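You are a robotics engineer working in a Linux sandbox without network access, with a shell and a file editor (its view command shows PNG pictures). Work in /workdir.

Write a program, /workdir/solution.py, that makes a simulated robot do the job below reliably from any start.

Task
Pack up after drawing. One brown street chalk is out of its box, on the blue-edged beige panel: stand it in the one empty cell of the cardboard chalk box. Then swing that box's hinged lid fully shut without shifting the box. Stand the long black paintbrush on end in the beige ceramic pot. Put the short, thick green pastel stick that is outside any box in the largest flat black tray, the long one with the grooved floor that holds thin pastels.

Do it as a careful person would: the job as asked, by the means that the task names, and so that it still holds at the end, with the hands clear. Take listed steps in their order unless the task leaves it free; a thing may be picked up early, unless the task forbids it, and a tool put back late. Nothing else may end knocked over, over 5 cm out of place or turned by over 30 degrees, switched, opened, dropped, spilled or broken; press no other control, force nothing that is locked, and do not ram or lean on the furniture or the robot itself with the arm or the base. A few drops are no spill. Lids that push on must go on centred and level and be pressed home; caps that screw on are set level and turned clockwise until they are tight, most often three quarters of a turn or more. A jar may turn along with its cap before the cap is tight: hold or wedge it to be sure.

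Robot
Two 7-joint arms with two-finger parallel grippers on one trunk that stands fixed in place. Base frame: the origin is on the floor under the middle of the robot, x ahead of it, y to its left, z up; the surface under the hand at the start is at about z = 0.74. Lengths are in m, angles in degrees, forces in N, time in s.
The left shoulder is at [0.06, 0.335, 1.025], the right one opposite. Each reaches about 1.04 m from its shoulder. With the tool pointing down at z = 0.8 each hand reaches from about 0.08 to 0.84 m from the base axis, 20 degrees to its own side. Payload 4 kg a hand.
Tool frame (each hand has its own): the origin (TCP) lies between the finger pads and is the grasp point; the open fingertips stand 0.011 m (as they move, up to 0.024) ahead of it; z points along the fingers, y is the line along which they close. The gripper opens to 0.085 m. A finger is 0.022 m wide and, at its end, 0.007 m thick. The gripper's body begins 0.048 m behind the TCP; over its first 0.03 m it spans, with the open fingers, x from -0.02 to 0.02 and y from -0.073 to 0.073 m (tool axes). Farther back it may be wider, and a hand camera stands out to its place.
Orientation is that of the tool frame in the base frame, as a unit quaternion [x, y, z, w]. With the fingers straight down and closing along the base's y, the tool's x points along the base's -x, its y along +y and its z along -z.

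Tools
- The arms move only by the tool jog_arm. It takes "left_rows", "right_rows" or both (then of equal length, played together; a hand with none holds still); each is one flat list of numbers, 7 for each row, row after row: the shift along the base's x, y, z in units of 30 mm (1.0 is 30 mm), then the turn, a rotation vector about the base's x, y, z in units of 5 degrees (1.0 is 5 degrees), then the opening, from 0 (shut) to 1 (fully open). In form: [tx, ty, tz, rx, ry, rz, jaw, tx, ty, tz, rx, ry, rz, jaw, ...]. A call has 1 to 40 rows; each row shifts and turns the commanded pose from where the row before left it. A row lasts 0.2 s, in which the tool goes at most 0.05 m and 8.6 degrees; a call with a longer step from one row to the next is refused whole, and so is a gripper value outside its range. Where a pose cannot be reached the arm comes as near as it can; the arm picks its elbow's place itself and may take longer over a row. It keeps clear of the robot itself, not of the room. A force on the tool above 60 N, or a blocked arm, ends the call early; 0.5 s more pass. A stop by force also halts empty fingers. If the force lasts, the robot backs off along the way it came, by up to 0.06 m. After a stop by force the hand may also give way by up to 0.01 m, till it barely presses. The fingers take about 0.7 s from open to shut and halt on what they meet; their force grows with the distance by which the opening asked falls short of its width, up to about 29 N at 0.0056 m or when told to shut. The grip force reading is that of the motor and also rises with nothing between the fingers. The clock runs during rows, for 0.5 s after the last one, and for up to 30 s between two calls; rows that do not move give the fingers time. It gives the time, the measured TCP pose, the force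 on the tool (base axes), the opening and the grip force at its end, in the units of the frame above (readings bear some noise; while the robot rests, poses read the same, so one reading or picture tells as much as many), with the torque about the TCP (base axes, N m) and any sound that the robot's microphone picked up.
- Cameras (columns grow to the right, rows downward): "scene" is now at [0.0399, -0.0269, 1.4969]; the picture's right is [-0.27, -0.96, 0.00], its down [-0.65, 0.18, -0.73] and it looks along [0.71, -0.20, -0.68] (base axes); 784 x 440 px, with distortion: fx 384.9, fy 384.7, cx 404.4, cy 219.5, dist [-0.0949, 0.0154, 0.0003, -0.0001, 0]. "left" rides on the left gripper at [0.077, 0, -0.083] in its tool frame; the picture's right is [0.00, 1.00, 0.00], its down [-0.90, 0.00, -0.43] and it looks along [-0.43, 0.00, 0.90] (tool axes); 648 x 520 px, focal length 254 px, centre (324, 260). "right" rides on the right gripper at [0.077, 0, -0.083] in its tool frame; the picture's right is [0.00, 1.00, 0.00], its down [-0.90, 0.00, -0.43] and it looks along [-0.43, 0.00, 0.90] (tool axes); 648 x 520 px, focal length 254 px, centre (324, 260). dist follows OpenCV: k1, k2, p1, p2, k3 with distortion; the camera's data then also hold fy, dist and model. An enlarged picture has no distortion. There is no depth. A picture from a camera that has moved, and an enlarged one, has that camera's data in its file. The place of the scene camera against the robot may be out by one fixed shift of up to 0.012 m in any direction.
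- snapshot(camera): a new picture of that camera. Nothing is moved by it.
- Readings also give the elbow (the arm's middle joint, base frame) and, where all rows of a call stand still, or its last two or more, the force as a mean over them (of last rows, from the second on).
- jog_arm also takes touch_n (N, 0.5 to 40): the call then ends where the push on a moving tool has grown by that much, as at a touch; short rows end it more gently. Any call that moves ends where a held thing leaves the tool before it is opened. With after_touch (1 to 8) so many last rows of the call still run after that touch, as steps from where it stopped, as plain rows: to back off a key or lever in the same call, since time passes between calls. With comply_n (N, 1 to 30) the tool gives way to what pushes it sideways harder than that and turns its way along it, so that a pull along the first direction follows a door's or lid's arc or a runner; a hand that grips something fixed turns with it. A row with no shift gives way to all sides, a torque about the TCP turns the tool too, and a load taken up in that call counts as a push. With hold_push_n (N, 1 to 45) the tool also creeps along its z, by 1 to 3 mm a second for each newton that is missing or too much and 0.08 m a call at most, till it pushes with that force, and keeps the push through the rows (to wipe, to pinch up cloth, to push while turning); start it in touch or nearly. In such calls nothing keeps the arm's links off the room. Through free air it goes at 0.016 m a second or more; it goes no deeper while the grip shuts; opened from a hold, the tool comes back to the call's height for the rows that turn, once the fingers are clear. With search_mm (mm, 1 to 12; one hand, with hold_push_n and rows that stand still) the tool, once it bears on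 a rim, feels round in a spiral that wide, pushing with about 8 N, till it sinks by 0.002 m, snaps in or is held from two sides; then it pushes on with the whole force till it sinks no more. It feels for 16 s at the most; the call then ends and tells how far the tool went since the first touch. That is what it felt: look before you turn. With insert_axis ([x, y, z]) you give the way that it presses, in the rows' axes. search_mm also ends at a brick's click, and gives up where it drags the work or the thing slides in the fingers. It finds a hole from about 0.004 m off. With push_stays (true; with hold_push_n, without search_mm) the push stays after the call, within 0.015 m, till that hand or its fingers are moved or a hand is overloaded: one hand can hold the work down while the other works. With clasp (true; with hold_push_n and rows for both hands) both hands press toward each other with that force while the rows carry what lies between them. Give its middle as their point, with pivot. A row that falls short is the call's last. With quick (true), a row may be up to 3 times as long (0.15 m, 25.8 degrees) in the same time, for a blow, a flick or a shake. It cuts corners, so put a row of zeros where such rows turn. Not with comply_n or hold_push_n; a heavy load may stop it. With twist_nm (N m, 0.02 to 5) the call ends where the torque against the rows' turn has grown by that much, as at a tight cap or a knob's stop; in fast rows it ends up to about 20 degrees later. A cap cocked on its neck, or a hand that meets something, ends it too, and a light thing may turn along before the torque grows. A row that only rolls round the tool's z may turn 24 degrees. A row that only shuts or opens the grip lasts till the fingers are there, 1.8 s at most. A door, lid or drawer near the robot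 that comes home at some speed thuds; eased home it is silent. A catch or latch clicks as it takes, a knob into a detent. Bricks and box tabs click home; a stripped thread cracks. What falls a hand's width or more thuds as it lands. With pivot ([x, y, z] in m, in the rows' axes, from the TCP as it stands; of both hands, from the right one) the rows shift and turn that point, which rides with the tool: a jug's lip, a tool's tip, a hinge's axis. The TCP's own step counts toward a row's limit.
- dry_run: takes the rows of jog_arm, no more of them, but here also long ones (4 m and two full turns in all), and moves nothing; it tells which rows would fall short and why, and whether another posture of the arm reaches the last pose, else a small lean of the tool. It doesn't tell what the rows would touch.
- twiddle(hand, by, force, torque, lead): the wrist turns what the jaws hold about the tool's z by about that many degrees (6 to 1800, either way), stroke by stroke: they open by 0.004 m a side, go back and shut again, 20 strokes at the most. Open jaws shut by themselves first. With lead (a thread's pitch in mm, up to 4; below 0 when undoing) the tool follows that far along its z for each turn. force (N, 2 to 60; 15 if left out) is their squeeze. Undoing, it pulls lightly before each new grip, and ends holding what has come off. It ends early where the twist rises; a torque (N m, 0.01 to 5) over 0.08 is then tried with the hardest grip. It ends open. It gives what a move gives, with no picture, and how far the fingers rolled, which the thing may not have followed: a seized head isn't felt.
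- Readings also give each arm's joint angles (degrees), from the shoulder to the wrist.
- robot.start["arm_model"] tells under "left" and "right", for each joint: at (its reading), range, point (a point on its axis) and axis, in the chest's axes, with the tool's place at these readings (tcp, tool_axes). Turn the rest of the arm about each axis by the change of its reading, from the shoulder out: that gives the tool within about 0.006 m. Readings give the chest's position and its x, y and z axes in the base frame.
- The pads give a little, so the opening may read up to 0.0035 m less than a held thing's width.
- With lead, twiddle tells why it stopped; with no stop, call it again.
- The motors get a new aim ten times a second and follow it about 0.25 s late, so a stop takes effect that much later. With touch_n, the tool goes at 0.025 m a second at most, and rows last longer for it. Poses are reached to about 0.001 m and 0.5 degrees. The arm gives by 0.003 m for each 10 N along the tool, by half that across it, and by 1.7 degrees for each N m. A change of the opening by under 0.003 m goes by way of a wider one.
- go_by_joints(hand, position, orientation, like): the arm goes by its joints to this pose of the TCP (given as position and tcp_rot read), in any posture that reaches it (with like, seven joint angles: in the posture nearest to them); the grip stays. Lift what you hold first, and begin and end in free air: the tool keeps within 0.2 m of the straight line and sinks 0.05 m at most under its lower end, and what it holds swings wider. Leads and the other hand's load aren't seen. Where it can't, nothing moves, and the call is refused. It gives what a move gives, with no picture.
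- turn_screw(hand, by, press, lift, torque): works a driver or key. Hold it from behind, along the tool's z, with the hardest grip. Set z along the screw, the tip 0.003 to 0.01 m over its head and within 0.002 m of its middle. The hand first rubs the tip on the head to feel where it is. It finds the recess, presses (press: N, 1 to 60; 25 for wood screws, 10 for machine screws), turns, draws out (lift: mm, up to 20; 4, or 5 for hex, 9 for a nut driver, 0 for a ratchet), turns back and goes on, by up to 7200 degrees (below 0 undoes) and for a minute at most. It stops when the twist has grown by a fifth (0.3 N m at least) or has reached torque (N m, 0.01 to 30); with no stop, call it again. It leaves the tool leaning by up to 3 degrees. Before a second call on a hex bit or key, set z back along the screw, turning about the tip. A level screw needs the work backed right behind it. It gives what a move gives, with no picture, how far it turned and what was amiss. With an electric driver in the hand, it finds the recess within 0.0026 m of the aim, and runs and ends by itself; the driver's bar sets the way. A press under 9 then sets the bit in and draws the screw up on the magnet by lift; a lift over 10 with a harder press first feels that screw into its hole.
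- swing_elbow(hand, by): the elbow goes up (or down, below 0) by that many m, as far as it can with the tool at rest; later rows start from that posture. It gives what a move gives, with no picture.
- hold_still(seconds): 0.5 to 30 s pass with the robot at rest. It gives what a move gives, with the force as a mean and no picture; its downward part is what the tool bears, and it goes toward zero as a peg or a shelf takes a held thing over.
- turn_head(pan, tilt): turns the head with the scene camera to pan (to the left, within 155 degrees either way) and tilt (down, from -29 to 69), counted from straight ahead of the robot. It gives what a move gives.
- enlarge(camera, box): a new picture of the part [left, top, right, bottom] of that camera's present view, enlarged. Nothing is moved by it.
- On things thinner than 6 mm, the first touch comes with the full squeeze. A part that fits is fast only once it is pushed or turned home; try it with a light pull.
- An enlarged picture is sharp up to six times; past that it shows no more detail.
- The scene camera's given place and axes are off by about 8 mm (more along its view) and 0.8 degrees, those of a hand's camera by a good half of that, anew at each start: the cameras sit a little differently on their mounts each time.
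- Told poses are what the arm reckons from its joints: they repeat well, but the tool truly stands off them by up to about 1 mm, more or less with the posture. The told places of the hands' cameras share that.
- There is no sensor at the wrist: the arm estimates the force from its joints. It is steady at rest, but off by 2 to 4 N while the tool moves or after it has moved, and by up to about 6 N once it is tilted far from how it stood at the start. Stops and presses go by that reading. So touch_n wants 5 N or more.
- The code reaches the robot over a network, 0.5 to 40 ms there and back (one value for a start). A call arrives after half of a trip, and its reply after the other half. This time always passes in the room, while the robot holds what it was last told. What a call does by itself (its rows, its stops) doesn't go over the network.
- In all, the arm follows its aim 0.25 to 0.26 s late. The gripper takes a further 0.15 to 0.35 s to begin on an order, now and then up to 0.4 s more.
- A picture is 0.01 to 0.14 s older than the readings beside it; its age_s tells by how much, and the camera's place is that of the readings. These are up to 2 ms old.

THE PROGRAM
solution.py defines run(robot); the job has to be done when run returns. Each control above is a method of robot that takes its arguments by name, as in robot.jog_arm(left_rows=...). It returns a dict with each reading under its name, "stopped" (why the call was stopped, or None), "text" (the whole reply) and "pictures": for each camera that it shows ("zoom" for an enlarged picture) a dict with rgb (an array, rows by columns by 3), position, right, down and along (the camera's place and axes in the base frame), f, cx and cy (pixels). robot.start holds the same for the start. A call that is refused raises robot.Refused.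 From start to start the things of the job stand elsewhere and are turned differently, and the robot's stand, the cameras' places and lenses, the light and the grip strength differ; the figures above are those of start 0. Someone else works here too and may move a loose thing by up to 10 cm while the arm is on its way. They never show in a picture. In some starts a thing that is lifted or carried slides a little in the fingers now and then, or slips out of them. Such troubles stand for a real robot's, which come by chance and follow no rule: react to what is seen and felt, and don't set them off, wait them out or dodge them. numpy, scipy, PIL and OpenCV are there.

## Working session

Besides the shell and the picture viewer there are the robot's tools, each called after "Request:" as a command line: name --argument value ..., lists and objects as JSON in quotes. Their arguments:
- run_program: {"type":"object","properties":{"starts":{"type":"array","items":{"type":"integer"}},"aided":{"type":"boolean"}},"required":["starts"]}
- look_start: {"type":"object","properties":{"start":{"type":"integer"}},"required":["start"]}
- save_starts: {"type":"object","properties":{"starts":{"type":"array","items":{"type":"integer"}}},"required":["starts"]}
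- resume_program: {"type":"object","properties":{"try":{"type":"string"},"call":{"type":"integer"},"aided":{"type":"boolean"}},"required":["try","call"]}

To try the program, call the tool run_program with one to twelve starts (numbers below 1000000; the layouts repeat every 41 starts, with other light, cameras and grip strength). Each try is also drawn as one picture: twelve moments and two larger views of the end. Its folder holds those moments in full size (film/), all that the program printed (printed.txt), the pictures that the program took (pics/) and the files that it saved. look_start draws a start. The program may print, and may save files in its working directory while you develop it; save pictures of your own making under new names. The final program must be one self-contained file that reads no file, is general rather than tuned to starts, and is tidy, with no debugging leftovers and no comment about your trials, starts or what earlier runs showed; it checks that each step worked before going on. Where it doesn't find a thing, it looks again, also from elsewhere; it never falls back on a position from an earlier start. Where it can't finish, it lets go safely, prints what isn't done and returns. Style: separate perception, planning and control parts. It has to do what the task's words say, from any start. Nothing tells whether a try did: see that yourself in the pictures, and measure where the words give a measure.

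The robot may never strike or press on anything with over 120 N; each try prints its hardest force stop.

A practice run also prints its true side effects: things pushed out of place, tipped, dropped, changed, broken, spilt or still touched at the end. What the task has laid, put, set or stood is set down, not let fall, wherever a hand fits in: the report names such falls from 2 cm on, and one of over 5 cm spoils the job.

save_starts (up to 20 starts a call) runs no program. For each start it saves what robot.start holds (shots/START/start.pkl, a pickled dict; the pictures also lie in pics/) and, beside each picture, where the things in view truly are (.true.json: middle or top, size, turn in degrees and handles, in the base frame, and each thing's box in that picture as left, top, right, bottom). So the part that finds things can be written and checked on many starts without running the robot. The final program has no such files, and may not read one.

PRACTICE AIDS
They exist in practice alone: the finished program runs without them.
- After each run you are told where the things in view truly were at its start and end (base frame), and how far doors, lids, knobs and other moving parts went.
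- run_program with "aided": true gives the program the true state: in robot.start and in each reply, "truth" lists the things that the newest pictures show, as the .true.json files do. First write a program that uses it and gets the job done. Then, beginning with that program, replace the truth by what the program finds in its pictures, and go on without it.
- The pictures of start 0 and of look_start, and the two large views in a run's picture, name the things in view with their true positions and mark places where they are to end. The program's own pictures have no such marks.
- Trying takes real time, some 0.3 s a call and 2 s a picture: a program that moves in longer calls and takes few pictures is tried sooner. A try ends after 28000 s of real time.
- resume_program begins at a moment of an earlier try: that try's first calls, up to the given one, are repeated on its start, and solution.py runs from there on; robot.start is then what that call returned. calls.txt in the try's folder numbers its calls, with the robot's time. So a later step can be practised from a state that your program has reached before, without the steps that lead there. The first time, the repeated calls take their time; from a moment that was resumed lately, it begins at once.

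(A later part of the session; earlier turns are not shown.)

```bash
cd /workdir/runs/018_start7; grep -v "TRUE street" log.txt | sed -n 25,110p | cut -c1-210; ls *.pkl | sed -n 30,62p | tr '\n' ' '
```

```text
[56 c21 p12]    TRUE blunt pastel pencil [1.047, 0.035, 0.749] -135.0 0 
[56 c21 p12]    TRUE pencil tray [1.063, 0.019, 0.748] -135.0 0 
[56 c21 p13]    measure_lying -> Rod([0.9685 0.2102 0.7615] h44.7 t0.0) 
[56 c21 p13]    fit_chalk -> (Rod([0.9689 0.2103 0.7614] h45.2 t0.0), 0.979) 
[56 c21 p13]   look_at_rod -> Rod([0.9689 0.2103 0.7615] h45.2 t0.0) 
[56 c21 p13]   plan_transfer -> None 
[56 c21 p13]   plan_transfer -> Grasp(270,28,True,0.000) j[ -3.  60.  12.  37. -71.  56.  78.] goal[0.8488 0.3312 0.759 ] 
[63 c25 p13]    TRUE large blending stump [1.081, 0.001, 0.75] -135.0 0 
[63 c25 p14]    measure_lying -> Rod([0.9686 0.2107 0.7615] h45.2 t0.0) 
[63 c25 p14]    fit_chalk -> (Rod([0.9688 0.2112 0.7625] h45.1 t0.0), 0.957) 
[63 c25 p14]   look_at_rod -> Rod([0.9688 0.2112 0.7615] h45.1 t0.0) 
[66 c27 p15]    measure_lying -> Rod([0.9705 0.2116 0.7615] h45.1 t0.0) 
[66 c27 p15]    fit_chalk -> (Rod([0.9694 0.2115 0.7611] h45.1 t0.0), 1.000) 
[66 c27 p15]   look_at_rod -> Rod([0.9694 0.2115 0.7615] h45.1 t0.0) 
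[69 c28 p15]    guarded False miss [0.4 1.4 0.4] at [0.9686 0.2141 0.7684] w 0.0851
[69 c29 p15]    TRUE fixative spray [1.243, 0.254, 0.852] -135.0 0 
[69 c29 p16]    measure_lying -> Rod([0.971  0.2112 0.7615] h47.0 t0.0) 
[69 c29 p16]   straddle -> True 
[72 c31 p16]   pick_up -> None 
[77 c33 p16]     guarded False miss [-0.8  0.1  0.7] at [0.848  0.3313 0.7677] w 0.0703
[79 c34 p16]     STOP stopped in row 9 (left hand): the force on the tool changed by as much as was asked; the commanded pose now li
[79 c34 p16]     guarded True miss [ 0.5 -0.   9.6] at [0.8493 0.3312 0.7606] w 0.0703
[79 c34 p16]    lower -> None 
[83 c36 p16]   set_down -> Rod([0.8506 0.3294 0.7507] h44.6 t0.0) 
[83 c37 p17]    measure_lying -> Rod([0.8516 0.3291 0.7525] h44.6 t0.0) 
[83 c37 p17]    fit_chalk -> (Rod([0.8506 0.3293 0.7531] h45.3 t0.0), 0.947) 
[83 c37 p17]   look_at_rod -> Rod([0.8506 0.3293 0.7525] h45.3 t0.0) 
[83 c37 p17]   plan_transfer -> Grasp(0,35.0,True,-0.027) j[ 21.  49.   4.  55.  54.  60. -86.] goal[0.6322 0.187  0.9264] 
[100 c42 p18]    measure_lying -> Rod([0.8522 0.3309 0.7525] h45.3 t0.0) 
[100 c42 p18]    fit_chalk -> (Rod([0.8512 0.33   0.7517] h45.6 t0.0), 0.766) 
[100 c42 p18]   look_at_rod -> Rod([0.8512 0.33   0.7525] h45.6 t0.0) 
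[102 c44 p19]    measure_lying -> Rod([0.8521 0.3329 0.7525] h45.6 t0.0) 
[102 c44 p19]    fit_chalk -> (Rod([0.8507 0.331  0.7517] h45.6 t0.0), 0.851) 
[102 c44 p19]   look_at_rod -> Rod([0.8507 0.331  0.7525] h45.6 t0.0) 
[104 c45 p19]    guarded False miss [-0.5  0.3 -0.2] at [0.825  0.3056 0.7641] w 0.0515
[104 c46 p19]    TRUE chalk box [0.651, 0.127, 0.777] -135.0 0 
[104 c46 p20]    measure_lying -> Rod([0.8523 0.3326 0.7525] h45.6 t0.0) 
[104 c46 p20]   straddle -> True 
[108 c48 p20]   pick_up -> None 
[114 c50 p21]    fit_box -> (V, Box([0.6503 0.1279] h-44.60 lid100.0 (1, 0)), 0.954) 
[114 c51 p22]    fit_box -> (V, Box([0.6508 0.1282] h-44.73 lid100.0 (1, 0)), 0.981) 
[114 c51 p22]    fit_chalk -> (Rod([0.6427 0.1777 0.8897] h-35.7 t83.3), 0.617) 
[114 c51 p22]   chalk_at_box -> Rod([ 0.0094 -0.0003  0.0389] h1.7 t61.4) 
[116 c52 p22]   guarded False miss [-0.1 -0.4 -0.2] at [0.6338 0.1859 0.8988] w 0.0244
[116 c53 p23]    fit_box -> (V, Box([0.6499 0.1278] h-44.70 lid100.0 (1, 0)), 0.941) 
[116 c54 p24]    fit_box -> (V, Box([0.6508 0.1276] h-44.58 lid100.0 (1, 0)), 0.979) 
[116 c54 p24]    fit_chalk -> (Rod([0.64   0.1783 0.8605] h-16.8 t89.5), 0.660) 
[116 c54 p24]   chalk_at_box -> Rod([ 0.0098 -0.0007  0.0383] h1.9 t61.9) 
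[123 c60 p24]    guarded False miss [0.1 0.  0.3] at [0.6347 0.1861 0.8809] w 0.0244
[127 c61 p24]    guarded False miss [ 0.4 -0.4 -0.4] at [0.6351 0.1857 0.8672] w 0.0244
[131 c62 p24]    STOP stopped in row 17 (left hand): the force on the tool changed by as much as was asked; the commanded pose now l
[131 c62 p24]    guarded True miss [-0.5  0.1 10.4] at [0.6346 0.1858 0.8371] w 0.0244
[131 c62 p24]   insert_chalk -> True 
[135 c64 p24]  stand_chalk -> None cpu13
[144 c67 p25]  survey -> None 
[144 c68 p26]   fit_box -> (V, Box([0.65   0.1278] h-44.76 lid100.0 (1, 0)), 0.932) 
[144 c68 p26]   measure_lid -> (101.000, 0.449) 
[144 c68 p26]   empty_cells -> () 
[144 c68 p26]  box_is_full -> True 
[164 c72 p26]   guarded False miss [-1.   0.2 -0.6] at [0.7216 0.0478 0.9277] w 0.0
[172 c73 p26]   guarded False miss [ 0.3 -0.6  0.4] at [0.6124 0.1567 0.864 ] w 0.0
[179 c74 p26]   STOP stopped in row 33 (left hand): the force on the tool changed by as much as was asked; the commanded pose now l
[179 c74 p26]   SOUND ['heard: thud']
[179 c74 p26]   guarded True miss [-0.4  0.2  7.5] at [0.6098 0.1593 0.8433] w 0.0
[179 c74 p26]  shut_lid -> None 
[192 c78 p26]   TRUE chalk box lid [0.649, 0.129, 0.816] -0.0 
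[192 c78 p27]  survey -> None 
[192 c79 p28]   measure_lid -> (0.000, 0.587) 
[192 c79 p28]   empty_cells -> ((0, 0), (0, 1), (0, 2), (0, 3), (1, 0), (1, 1)) 
[192 c79 p28]  lid_is_shut -> True 
[192 c81 p30]    pot_near -> [ 0.989 -0.244  0.835] 
[192 c81 p30]   seek_pot -> [ 0.989 -0.244  0.835] 
[192 c83 p32]    measure_lying -> None 
[192 c84 p33]    measure_lying -> Rod([ 0.6818 -0.0981  0.746 ] h-130.0 t0.0) 
[192 c84 p33]   seek_rod -> Rod([ 0.6818 -0.0981  0.746 ] h-130.0 t0.0) cpu5
[205 c87 p33]    TRUE sanding paddle [0.659, -0.037, 0.743] -132.0 0 
[205 c87 p33]    TRUE water bowl [0.799, -0.155, 0.771] -135.0 0 
[205 c87 p34]    fit_camera_to_fingers -> (V, 0.871) 
[205 c87 p34]   calibrate -> True 
[212 c91 p34]     TRUE hard pastel [0.883, -0.372, 0.751] -45.0 0 
[212 c91 p34]     TRUE square pastel [1.022, -0.392, 0.757] -45.0 0 
[212 c91 p35]    pot_near -> [ 0.986 -0.245  0.835] 
[212 c92 p36]    pot_near -> [ 0.989 -0.244  0.835] 
[212 c92 p36]   measure_pot -> None 
[212 c92 p36]   plan_transfer -> Grasp(180,90,False,0.025) j[   7.   50.  -43.   37. -148. -100.   18.] goal[ 1.0005 -0.2436  0.9912] 
[227 c97 p36]    TRUE eraser [0.873, -0.046, 0.746] -65.0 0 
118_seek_rod_rightZ.pkl 119_seek_rod_rightZ.pkl 11_inspect_box_sceneZ.pkl 120_survey_scene.pkl 121_brush_is_in_pot_sceneZ.pkl 122_seek_rod_scene.pkl 123_seek_rod_sceneZ.pkl 124_seek_tray_spot_scene.pkl 125_seek_tray_spot_sceneZ.pkl 126_seek_tray_spot_sceneZ.pkl 127_seek_tray_spot_sceneZ.pkl 128_seek_tray_spot_sceneZ.pkl 129_seek_tray_spot_sceneZ.pkl 12_look_at_rod_left.pkl 130_look_at_rod_right.pkl 131_look_at_rod_right.pkl 132_straddle_right.pkl 133_survey_scene.pkl 134_stick_is_in_tray_sceneZ.pkl 13_look_at_rod_left.pkl 14_look_at_rod_left.pkl 15_straddle_left.pkl 16_look_at_rod_left.pkl 17_look_at_rod_left.pkl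 18_look_at_rod_left.pkl 19_straddle_left.pkl 20_chalk_at_box_leftZ.pkl 21_chalk_at_box_sceneZ.pkl 22_chalk_at_box_leftZ.pkl 23_chalk_at_box_sceneZ.pkl 24_survey_scene.pkl 25_box_is_full_sceneZ.pkl 26_survey_scene.pkl 
```

View /workdir/runs/018_start7/film.png

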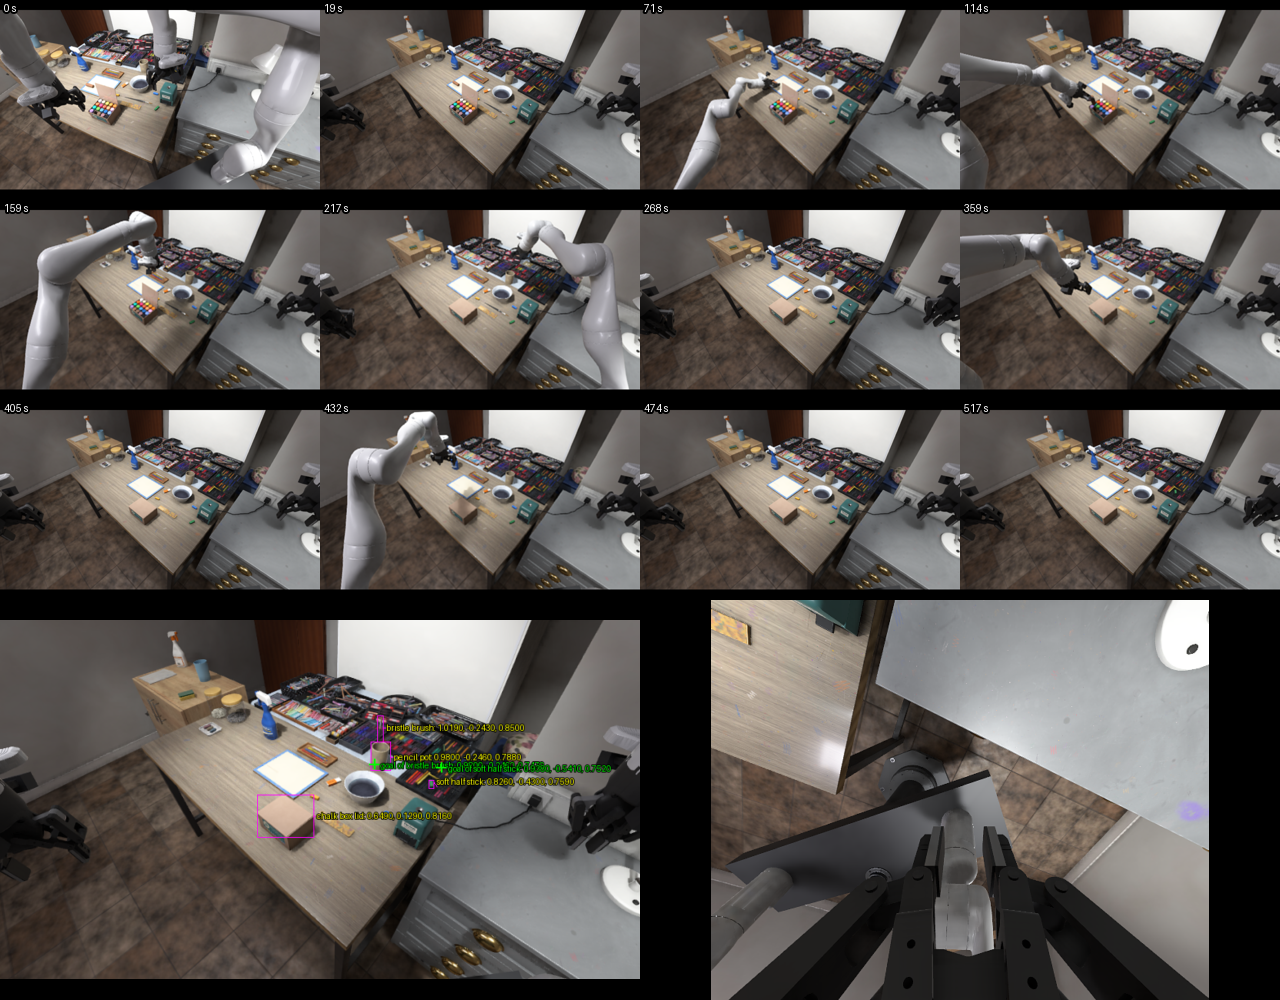

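```bash
cd /workdir/dev; cat src/24_desk.py src/23_rods.py; cat pt.py pk.py
```

```text
# ======================================================================================
# Perception: the desk and what stands on it
# ======================================================================================

DESK_GRID = Grid.over(*WORK_AREA, 0.002)


def largest_blob(mask):
    labels, count = ndimage.label(mask)
    return labels == 1 + np.bincount(labels.ravel(), minlength=2)[1:].argmax()


def convex_cover(mask):
    cover = np.zeros(mask.shape, np.uint8)
    if mask.any():
        cv2.fillConvexPoly(cover, cv2.convexHull(cv2.findNonZero(mask.astype(np.uint8))), 1)
    return cover > 0


def room_in(mask, grid):
    """How far each cell of a mask is from the nearest cell outside it."""
    return ndimage.distance_transform_edt(np.pad(mask, 1))[1:-1, 1:-1] * grid.cell


def share_around(mask, grid, reach):
    return cv2.GaussianBlur(mask.astype(np.float32), (0, 0), reach / grid.cell)


def bare_desk(view):
    """The cells of the desk grid where the wood is seen."""
    wood = cv2.medianBlur(view.painted(DESK_GRID, DESK_Z, desk_wood).astype(np.uint8), 5) > 0
    return wood & convex_cover(largest_blob(wood))


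def open_ground(view):
    """The cells of the desk grid round which most of what is seen is the bare desk or the panel."""
    plain = view.painted(DESK_GRID, DESK_Z, plain_ground) & convex_cover(bare_desk(view))
    return share_around(plain, DESK_GRID, 0.02) > 0.4


def floor_under(view, point):
    """The desk's height if there is wood round the point, else the panel's."""
    return DESK_Z if view.painted(Grid.around(point, 0.045, 0.002), DESK_Z, desk_wood).mean() > 0.4 else PANEL_Z


def beside_box(view, box, grid, z):
    """The cells of the grid that the box and its lid don't hide."""
    corners = box.corners(0.004)
    lid = box.lid_point(np.array([-0.52, 0.52]) * BOX_WIDTH, LID_LENGTH, box.lid_angle)
    outline = view.project(np.vstack([corners, corners - UP * (BOX_RIM_Z - DESK_Z), lid]))
    free = np.ones(view.rgb.shape[:2], np.uint8)
    cv2.fillConvexPoly(free, cv2.convexHull(np.rint(np.clip(outline, -3000, 3000)).astype(np.int32)), 0)
    return view.sample(grid.points(z), free) > 0


def find_pot(view, grid):
    """The middle of the pot's rim: two rings, one in the other, round a beige inside. None if it isn't seen."""
    colours = view.flat(grid, POT_RIM_Z)
    field = edge_field(colours)
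    disc = grid.disc(POT_BORE - 0.004).astype(np.float32)
    beige = cv2.filter2D(pot_beige(*view.tones(colours)).astype(np.float32), -1, disc / disc.sum())
    rings = (ring_response(field, POT_RADIUS / grid.cell) + ring_response(field, POT_BORE / grid.cell)) / 2
    return best_place(rings * np.minimum(2 * beige, 1), grid, POT_RIM_Z, 0.48)


def best_place(score, grid, z, least):
    return next((grid.point(column, row, z) for row, column in peaks(score, grid, grid.cell, least)), None)


def black_in_pot(view, pot):
    """The share of the pot's mouth that something black covers."""
    grid = Grid.around(pot, POT_BORE, 0.0005)
    mouth = np.linalg.norm(grid.points(pot[2]) - pot, axis=-1) < POT_BORE - 0.005
    return float(cv2.medianBlur(view.painted(grid, POT_RIM_Z, brush_black).astype(np.uint8), 5)[mouth].mean())


def find_bowl(view):
    """The middle of the water bowl's rim, or None."""
    rings = ring_response(edge_field(view.flat(DESK_GRID, BOWL_RIM_Z)), BOWL_RADIUS / DESK_GRID.cell)
    return best_place(rings, DESK_GRID, BOWL_RIM_Z, 0.58)


def find_sharpener(view):
    """The middle of the sharpener, or None. Where its outlines at its foot and at its top overlap, there it stands."""
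    masks = [cv2.morphologyEx(view.painted(DESK_GRID, z, sharpener_teal).astype(np.uint8), cv2.MORPH_OPEN, DESK_GRID.disc(0.002))
             for z in (DESK_Z + 0.01, SHARPENER_TOP_Z - 0.007)]
    footprint = np.logical_and(*(convex_cover(largest_blob(mask)) for mask in masks))
    if footprint.sum() * DESK_GRID.cell ** 2 < 0.025 ** 2:
        return None
    return DESK_GRID.points(SHARPENER_TOP_Z)[footprint].mean(0)


def tray_candidates(view):
    """Places that are mostly black with some vivid colour among it, the likeliest first."""
    black, coloured = (share_around(view.painted(DESK_GRID, TRAY_FLOOR_Z, paint), DESK_GRID, 0.035) for paint in (tray_black, vivid))
    return [DESK_GRID.point(column, row, TRAY_FLOOR_Z)
            for row, column in peaks(black * np.minimum(coloured / 0.05, 1), DESK_GRID, 0.15, 0.45)]


@dataclass
class TraySpot:
    """An empty part of the tray's grooved floor."""
    middle: np.ndarray
    room: float
    groove_heading: float


def find_tray_spot(view, near):
    """The roomiest place near a point where a black floor shows close parallel grooves with nothing in them."""
    grid = Grid.around(near, 0.14, 0.001)
    light, red, blue = view.tones(view.flat(grid, TRAY_FLOOR_Z))
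    black = cv2.medianBlur(tray_black(light, red, blue).astype(np.uint8), 5) > 0
    fine = cv2.GaussianBlur(light, (0, 0), 0.0007 / grid.cell) - cv2.GaussianBlur(light, (0, 0), 0.003 / grid.cell)
    field = (np.gradient(fine, axis=1) + 1j * np.gradient(fine, axis=0)) ** 2
    field *= black / (abs(field) + 1e-4)
    grain = np.angle(field.sum())
    parallel = share_around(np.real(field * np.exp(-1j * grain)), grid, 0.004)
    room = room_in(black & (parallel > 0.5), grid)
    row, column = np.unravel_index(share_around(room, grid, 0.005).argmax(), grid.shape)
    return TraySpot(grid.point(column, row, TRAY_FLOOR_Z), room[row, column], np.degrees(grain) / 2 + 90)


# ======================================================================================
# Perception: things that lie flat
# ======================================================================================

def peaks(score, grid, spacing, least):
    """The (row, column) of the score's highest peaks above `least`, best first and `spacing` apart."""
    score = score.astype(np.float32)
    while score.max() > least:
        row, column = np.unravel_index(score.argmax(), score.shape)
        yield row, column
        cv2.circle(score, (int(column), int(row)), round(spacing / grid.cell), float(least), -1)


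def match_stencil(layers, grid, headings):
    """How well a stencil fits at each cell of the grid, and at which of the headings.

    Each layer is a flat image with its strips (weight, start, end, inner, outer): a strip runs from start to end
    along the stencil, from inner to outer on both sides of it, and adds the image's mean there times its weight.
    The layers' scores are multiplied, so all of them have to fit.
    """
    reach = max(np.hypot(max(-start, end), outer) for _, strips in layers for _, start, end, _, outer in strips)
    ticks = np.arange(-int(reach / grid.cell) - 1, int(reach / grid.cell) + 2) * grid.cell

    def within(values, low, high):
        return np.clip(np.minimum(values - low, high - values) / grid.cell + 0.5, 0, 1)

    best, best_heading = np.full(grid.shape, -np.inf), np.zeros(grid.shape)
    for heading in headings:
        cos, sin, _ = level(heading)
        along, across = cos * ticks + sin * ticks[:, None], abs(cos * ticks[:, None] - sin * ticks)
        score = 1.0
        for image, strips in layers:
            shapes = [(weight, within(along, start, end) * within(across, inner or -1.0, outer))
                      for weight, start, end, inner, outer in strips]
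            kernel = sum(weight * shape / shape.sum() for weight, shape in shapes).astype(np.float32)
            score = score * np.maximum(cv2.filter2D(image.astype(np.float32), -1, kernel, borderType=cv2.BORDER_CONSTANT), 0)
        best_heading[score > best] = heading
        best = np.maximum(best, score)
    return best, best_heading


def patch_layers(body, clear, length, width, gap):
    """A stencil for a patch of `body` that has `clear` beside it and beyond its ends."""
    end, side, border = length / 2, width / 2, gap + 0.007
    return [(body, [(1.0, -end, end, 0, side)]),
            (clear, [(1.0, -end, end, side + gap, side + border)]),
            (clear, [(0.5, end + gap, end + border, 0, side), (0.5, -end - border, -end - gap, 0, side)])]


def chalk_layers(view, grid, floor):
    tones = view.tones(view.flat(grid, floor + CHALK_RADIUS))
    brown = chalk_brown(*tones)
    return patch_layers(brown, ~brown * (0.6 + 0.4 * plain_ground(*tones)), CHALK_LENGTH, 2 * CHALK_RADIUS, 0.003)


def stick_layers(view, grid, floor):
    """Where the stick's outline at its top overlaps that at its foot, there is its footprint."""
    green = np.logical_and(*(view.painted(grid, floor + share * STICK_RADIUS, pastel_green) for share in (0.2, 1.8)))
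    return patch_layers(green, ~green, STICK_LENGTH, 2 * STICK_RADIUS, 0.001)


def brush_layers(view, grid, floor):
    """The handle is a thin dark line on plain ground, with tan bristles a little beyond its thick end."""
    colours = view.flat(grid, floor + BRUSH_RADIUS - 0.001)
    light, red, blue = view.tones(colours)
    ground = view.tones(cv2.morphologyEx(colours, cv2.MORPH_CLOSE, grid.disc(0.011)))
    tan = np.clip((red - blue) / 0.6, 0, 1)
    dark = np.clip((ground[0] - light) / 0.5, 0, 1) * plain_ground(*ground) * (1 - tan)
    return [(dark, [(1.0, -0.108, -0.03, 0, 0.002), (-1.0, -0.108, -0.03, 0.009, 0.015), (-0.3, -0.125, -0.11, 0, 0.002)]),
            (dark, [(1.0, -0.03, 0.05, 0, 0.004), (-1.0, -0.03, 0.05, 0.012, 0.018)]),
            (tan, [(1.0, 0.081, 0.106, 0, 0.002), (-0.4, 0.081, 0.106, 0.006, 0.01), (-0.6, 0.055, 0.079, 0, 0.002)])]


@dataclass
class Kind:
    """A kind of rod, and how it looks when it lies flat."""
    name: str
    length: float
    radius: float
    layers: object
    least_score: float

    @property
    def heading_step(self):
        return min(np.degrees(0.012 / self.length), 10)

    def lying(self, place, heading, floor):
        return Rod(np.r_[place[:2], floor + self.radius], level(heading), self.length, self.radius)


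CHALK = Kind("chalk", CHALK_LENGTH, CHALK_RADIUS, chalk_layers, 0.4)
BRUSH = Kind("brush", BRUSH_LENGTH, BRUSH_RADIUS, brush_layers, 0.2)
STICK = Kind("stick", STICK_LENGTH, STICK_RADIUS, stick_layers, 0.4)


def lying_candidates(view, kind, grid, floor, allowed=True):
    """Rough guesses at a rod of this kind that lies on allowed cells of the grid, the likeliest first."""
    score, headings = match_stencil(kind.layers(view, grid, floor)[:2], grid, np.arange(0, 180, kind.heading_step))
    return [kind.lying(grid.point(column, row, floor), headings[row, column], floor)
            for row, column in itertools.islice(peaks(score * allowed, grid, kind.length / 2, kind.least_score / 2), 4)]


def measure_lying(view, kind, guess):
    """The rod near a rough guess, or None if the picture shows no such thing there."""
    floor = guess.foot_z
    grid = Grid.around(guess.centre, 0.8 * kind.length + 0.02, 0.0004 + kind.length / 300)
    headings = heading_of(guess.axis) + np.linspace(-1, 1, 11) * kind.heading_step
    score, headings = match_stencil(kind.layers(view, grid, floor), grid, np.r_[headings, headings + 180] if kind is BRUSH else headings)
    for row, column in peaks(score, grid, kind.length, kind.least_score):
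        return kind.lying(grid.point(column, row, floor), headings[row, column], floor)
    return None


def measure_chalk(view, guess):
    """Fits the lying chalk's silhouette from close by; its size in the picture tells what it lies on."""
    seen, share = fit_chalk([view], guess, [0.01] * 3 + [0.01, 0.01, 6], (0.005, 0.003, 0.002, 0.0012, 0.001))
    if share < 0.5:
        return None
    return CHALK.lying(seen.centre, heading_of(seen.axis), min((DESK_Z, PANEL_Z), key=lambda z: abs(seen.foot_z - z)))


import sys,glob,time; sys.path.insert(0,'/workdir/dev')
import build as B; build=B; globals().update({k:v for k,v in vars(build).items() if not k.startswith('__')})
from pk import rd; from mont import mont,save
np.set_printoptions(suppress=True,precision=4,linewidth=200)
def tbox(d):
    e=d['T']['empty cell of the chalk box']; b=Box(Pose(np.zeros(3),turn(UP*e['yaw'])),d['T']['chalk box lid']['now'],(1,0))
    c=np.array(e['top']); nom=np.array([0.6412,0.1780,0])+np.round(d['sh']/0.0177)*0.01768*[1,1,0]
    if np.linalg.norm((c-nom)[:2])<0.0012: c=nom
    b.pose.p=(c-b.cell_point(0))*[1,1,0]; return b
def tool(d,side): return Pose(np.array(d['state'][side+'_position']),Rotation.from_quat(d['state'][side+'_tcp_rot']).as_matrix())
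def dots(im,pix,col,k=1,r=1.2):
    for u,v in pix:
        if abs(u)<5000 and abs(v)<5000: cv2.circle(im,(int(round(((u+.5)*k-.5)*16)),int(round(((v+.5)*k-.5)*16))),int(r*16),col,-1,cv2.LINE_AA,4)
def big(v,k): return cv2.resize(v.rgb,None,fx=k,fy=k,interpolation=cv2.INTER_CUBIC)
def files(pat): return sorted(glob.glob('/workdir/runs/'+pat+'.pkl'))
from tab import truth
from mont import load
def shot(s,cam='scene'):
    st=load(s); T=truth(s); sh=np.array(T['chalk box lid']['pivot'])-[0.691,0.0865,0.816]; sh[2]=0
    return dict(pic=st['pictures'][cam],T=T,now=T,sh=sh,state=st)
def trod(d,name):
    n,L,r={'chalk':('street chalk',CHALK_LENGTH,CHALK_RADIUS),'brush':('bristle brush',.22,.006),'stick':('soft half stick',.038,.007)}[name]
    t=d['T'][n]; c=np.array(t['centre']); c[2]=t['foot_top_z'][0]+r
    return Rod(c,level(t['yaw']),L,r)
def short(f): return f.split('runs/')[1][:-4].replace('start','s')
PD=DESK_GRID.points(DESK_Z)[::5,::5].reshape(-1,3)
def off_box(view,box,grid,z):
    pts=np.vstack([box.corners(0.004),box.corners(0.004)*[1,1,0]+UP*DESK_Z,box.lid_point(np.array([-.078,.078]),LID_LENGTH,box.lid_angle)])
    hull=cv2.convexHull(view.project(pts).astype(np.float32)); m=np.ones(view.rgb.shape[:2],np.uint8); cv2.fillConvexPoly(m,np.rint(hull).astype(np.int32),0)
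    return view.sample(grid.points(z),m)>0
def err(r,t,per=180):
    if r is None: return 'NONE'
    e=(r.centre-t.centre)*1000; return f"{e@t.axis:5.1f} {e@np.cross(t.axis,UP):5.1f} {wrapped(heading_of(r.axis)-heading_of(t.axis),per):5.1f}"
def rundir(f): return f.split('runs/')[1].split('/')[0]
_dc={}
def prep(f):
    """view with desk colour and finger calibration from the run's other pictures"""
    d=rd(f); v=View.of(d['pic']); cam='left' if '_left' in f else 'right' if '_right' in f else 'scene'; k=(rundir(f),cam)
    if k not in _dc:
        d0=rd(files(k[0]+f'/0[0-2]_start_{cam}')[0] if cam!='scene' else files(k[0]+'/04_sur*')[0]); v0=View.of(d0['pic']); fix=Pose(np.zeros(3),np.eye(3))
        if cam=='scene': desk=desk_colour(v0,PD)
        else:
            desk=desk_colour(v0,(Grid.over(.45,.75,-.15,.15,.01).points(.74)+d0['sh']*[1,1,0]).reshape(-1,3))
            w,share=fit_camera_to_fingers(v0,tool(d0,cam))
            if cam=='left':
                d1=rd(files(k[0]+'/10_rod*')[0]); v0=View.of(d1['pic']); w,share=fit_camera_to_fingers(v0,tool(d1,cam))
            fix=v0.camera.inverse()@w.camera; print(k,'share',round(share,2),(fix.p*1000).round(1))
        _dc[k]=desk,fix
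    v.desk=_dc[k][0]; v.camera=v.camera@_dc[k][1]; return d,v
_fx={}
def reg(f):
    d,v=prep(f); k=rundir(f)
    if k not in _fx:
        d0,v0=prep(files(k+'/04_sur*')[0]); b=find_open_box(v0,Grid.around([0.65,0.13],0.2,0.002)); v2,b2,sh=fit_box(v0,b,SCENE_CAMERA_SPREAD)
        _fx[k]=v0.camera.inverse()@tbox(d0).pose@b2.pose.inverse()@v2.camera
    return d,replace(v,camera=v.camera@_fx[k])
def seen(f):
    d=rd(f); v=View.of(d['pic'])
    if d.get('fix'): v=replace(v,camera=v.camera@Pose(*d['fix']),desk=d['desk'])
    return d,v
def chains(s=0):
    st=load(s); chest=Pose(np.array(st['chest position']),np.array(st['chest axes']).T)
    return [Chain(st['arm_model'][h],chest) for h in('left','right')]
import pickle,sys,glob,cv2,numpy as np
def rd(p):
    d=pickle.load(open(p,'rb')); d['pic']['rgb']=np.ascontiguousarray(cv2.imdecode(d['pic'].pop('png'),1)[...,::-1]); return d
if __name__=='__main__':
    sys.path.insert(0,'/workdir/dev'); from mont import mont
    cols,W=int(sys.argv[1]),int(sys.argv[2]); ims=[]
    for p in sys.argv[3:]:
        i=rd(p)['pic']['rgb'][...,::-1]; k=W/i.shape[1]
        i=cv2.resize(i,None,fx=k,fy=k,interpolation=cv2.INTER_AREA if k<1 else cv2.INTER_CUBIC); cv2.putText(i,'/'.join(p.split('/')[-2:])[:-4],(4,14),0,0.5,(0,255,255),1); ims.append(i)
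    cv2.imwrite('/tmp/m.png',mont(ims,cols))
```

```bash
cd /workdir/runs/018_start7; awk '/c92 p36.*measure_pot/{f=1} f' log.txt | grep -v "TRUE street" | head -50 | cut -c1-210; python3 ../../dev/pk.py 2 640 $(ls 3[4-9]_* 4[0-3]_* | grep -i "Z.pkl")
```

```text
[212 c92 p36]   measure_pot -> None 
[212 c92 p36]   plan_transfer -> Grasp(180,90,False,0.025) j[   7.   50.  -43.   37. -148. -100.   18.] goal[ 1.0005 -0.2436  0.9912] 
[227 c97 p36]    TRUE eraser [0.873, -0.046, 0.746] -65.0 0 
[227 c97 p37]    measure_lying -> Rod([ 0.6807 -0.0981  0.746 ] h-131.9 t0.0) 
[227 c97 p37]   look_at_rod -> Rod([ 0.6807 -0.0981  0.746 ] h-131.9 t0.0) 
[229 c99 p38]    measure_lying -> Rod([ 0.6808 -0.098   0.746 ] h-131.9 t0.0) 
[229 c99 p38]   look_at_rod -> Rod([ 0.6808 -0.098   0.746 ] h-131.9 t0.0) 
[232 c100 p38]    guarded False miss [-0.7  0.2  0.1] at [ 0.6634 -0.1164  0.7658] w 0.038
[232 c101 p39]    measure_lying -> Rod([ 0.6809 -0.0979  0.746 ] h-131.9 t0.0) 
[232 c101 p39]   straddle -> True 
[236 c103 p39]   pick_up -> None 
[246 c106 p39]    TRUE bristle brush [1.02, -0.243, 0.964] 166.0 92 tool[-22.7   1.6  24.6] w0.0125
[246 c106 p39]    TRUE square pastel [1.093, -0.195, 0.757] -44.0 0 
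[246 c106 p40]   pot_near -> [ 0.986 -0.245  0.835] 
[251 c107 p40]    guarded False miss [0.6 0.9 0.4] at [ 1.001  -0.2427  0.8899] w 0.0125
[254 c108 p40]    guarded False miss [-0.6 -0.7  3.8] at [ 0.9998 -0.2443  0.8773] w 0.0125
[254 c108 p40]   lower -> None 
[258 c110 p40]  stand_brush -> None cpu13
[266 c113 p40]   TRUE bristle brush [1.019, -0.243, 0.85] 179.0 92 
[266 c113 p40]   TRUE pencil pot [0.98, -0.246, 0.788] 41.0 0 
[266 c113 p41]  survey -> None 
[266 c114 p42]   black_in_pot -> 0.000 
[266 c114 p42]  brush_is_in_pot -> False 
[266 c116 p44]    pot_near -> [ 0.982 -0.245  0.835] 
[266 c116 p44]   seek_pot -> [ 0.982 -0.245  0.835] 
[266 c118 p46]    measure_lying -> None 
[266 c119 p47]    measure_lying -> None 
[266 c120 p48]    measure_lying -> None 
[266 c121 p49]    measure_lying -> None 
[266 c121 p49]   seek_rod -> None cpu9
[283 c126 p51]    measure_lying -> None 
[283 c127 p52]    measure_lying -> None 
[283 c128 p53]    measure_lying -> None 
[283 c129 p54]    measure_lying -> None 
[283 c129 p54]   seek_rod -> None cpu9
[297 c133 p56]    measure_lying -> None 
[297 c134 p57]    measure_lying -> None 
[297 c134 p57]   seek_rod -> None cpu6
[313 c139 p57]    TRUE hard pastel [0.771, -0.451, 0.751] -45.0 0 
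[313 c140 p59]    measure_lying -> None 
[313 c141 p60]    measure_lying -> None 
[313 c142 p61]    measure_lying -> None 
[313 c143 p62]    measure_lying -> None 
[313 c143 p62]   seek_rod -> None cpu8
[326 c146 p62]    TRUE hard pastel [0.883, -0.372, 0.751] -45.0 0 
[326 c147 p64]    measure_lying -> None 
[326 c148 p65]    measure_lying -> None 
[326 c149 p66]    measure_lying -> None 
[326 c150 p67]    measure_lying -> None 
[326 c150 p67]   seek_rod -> None cpu9
```

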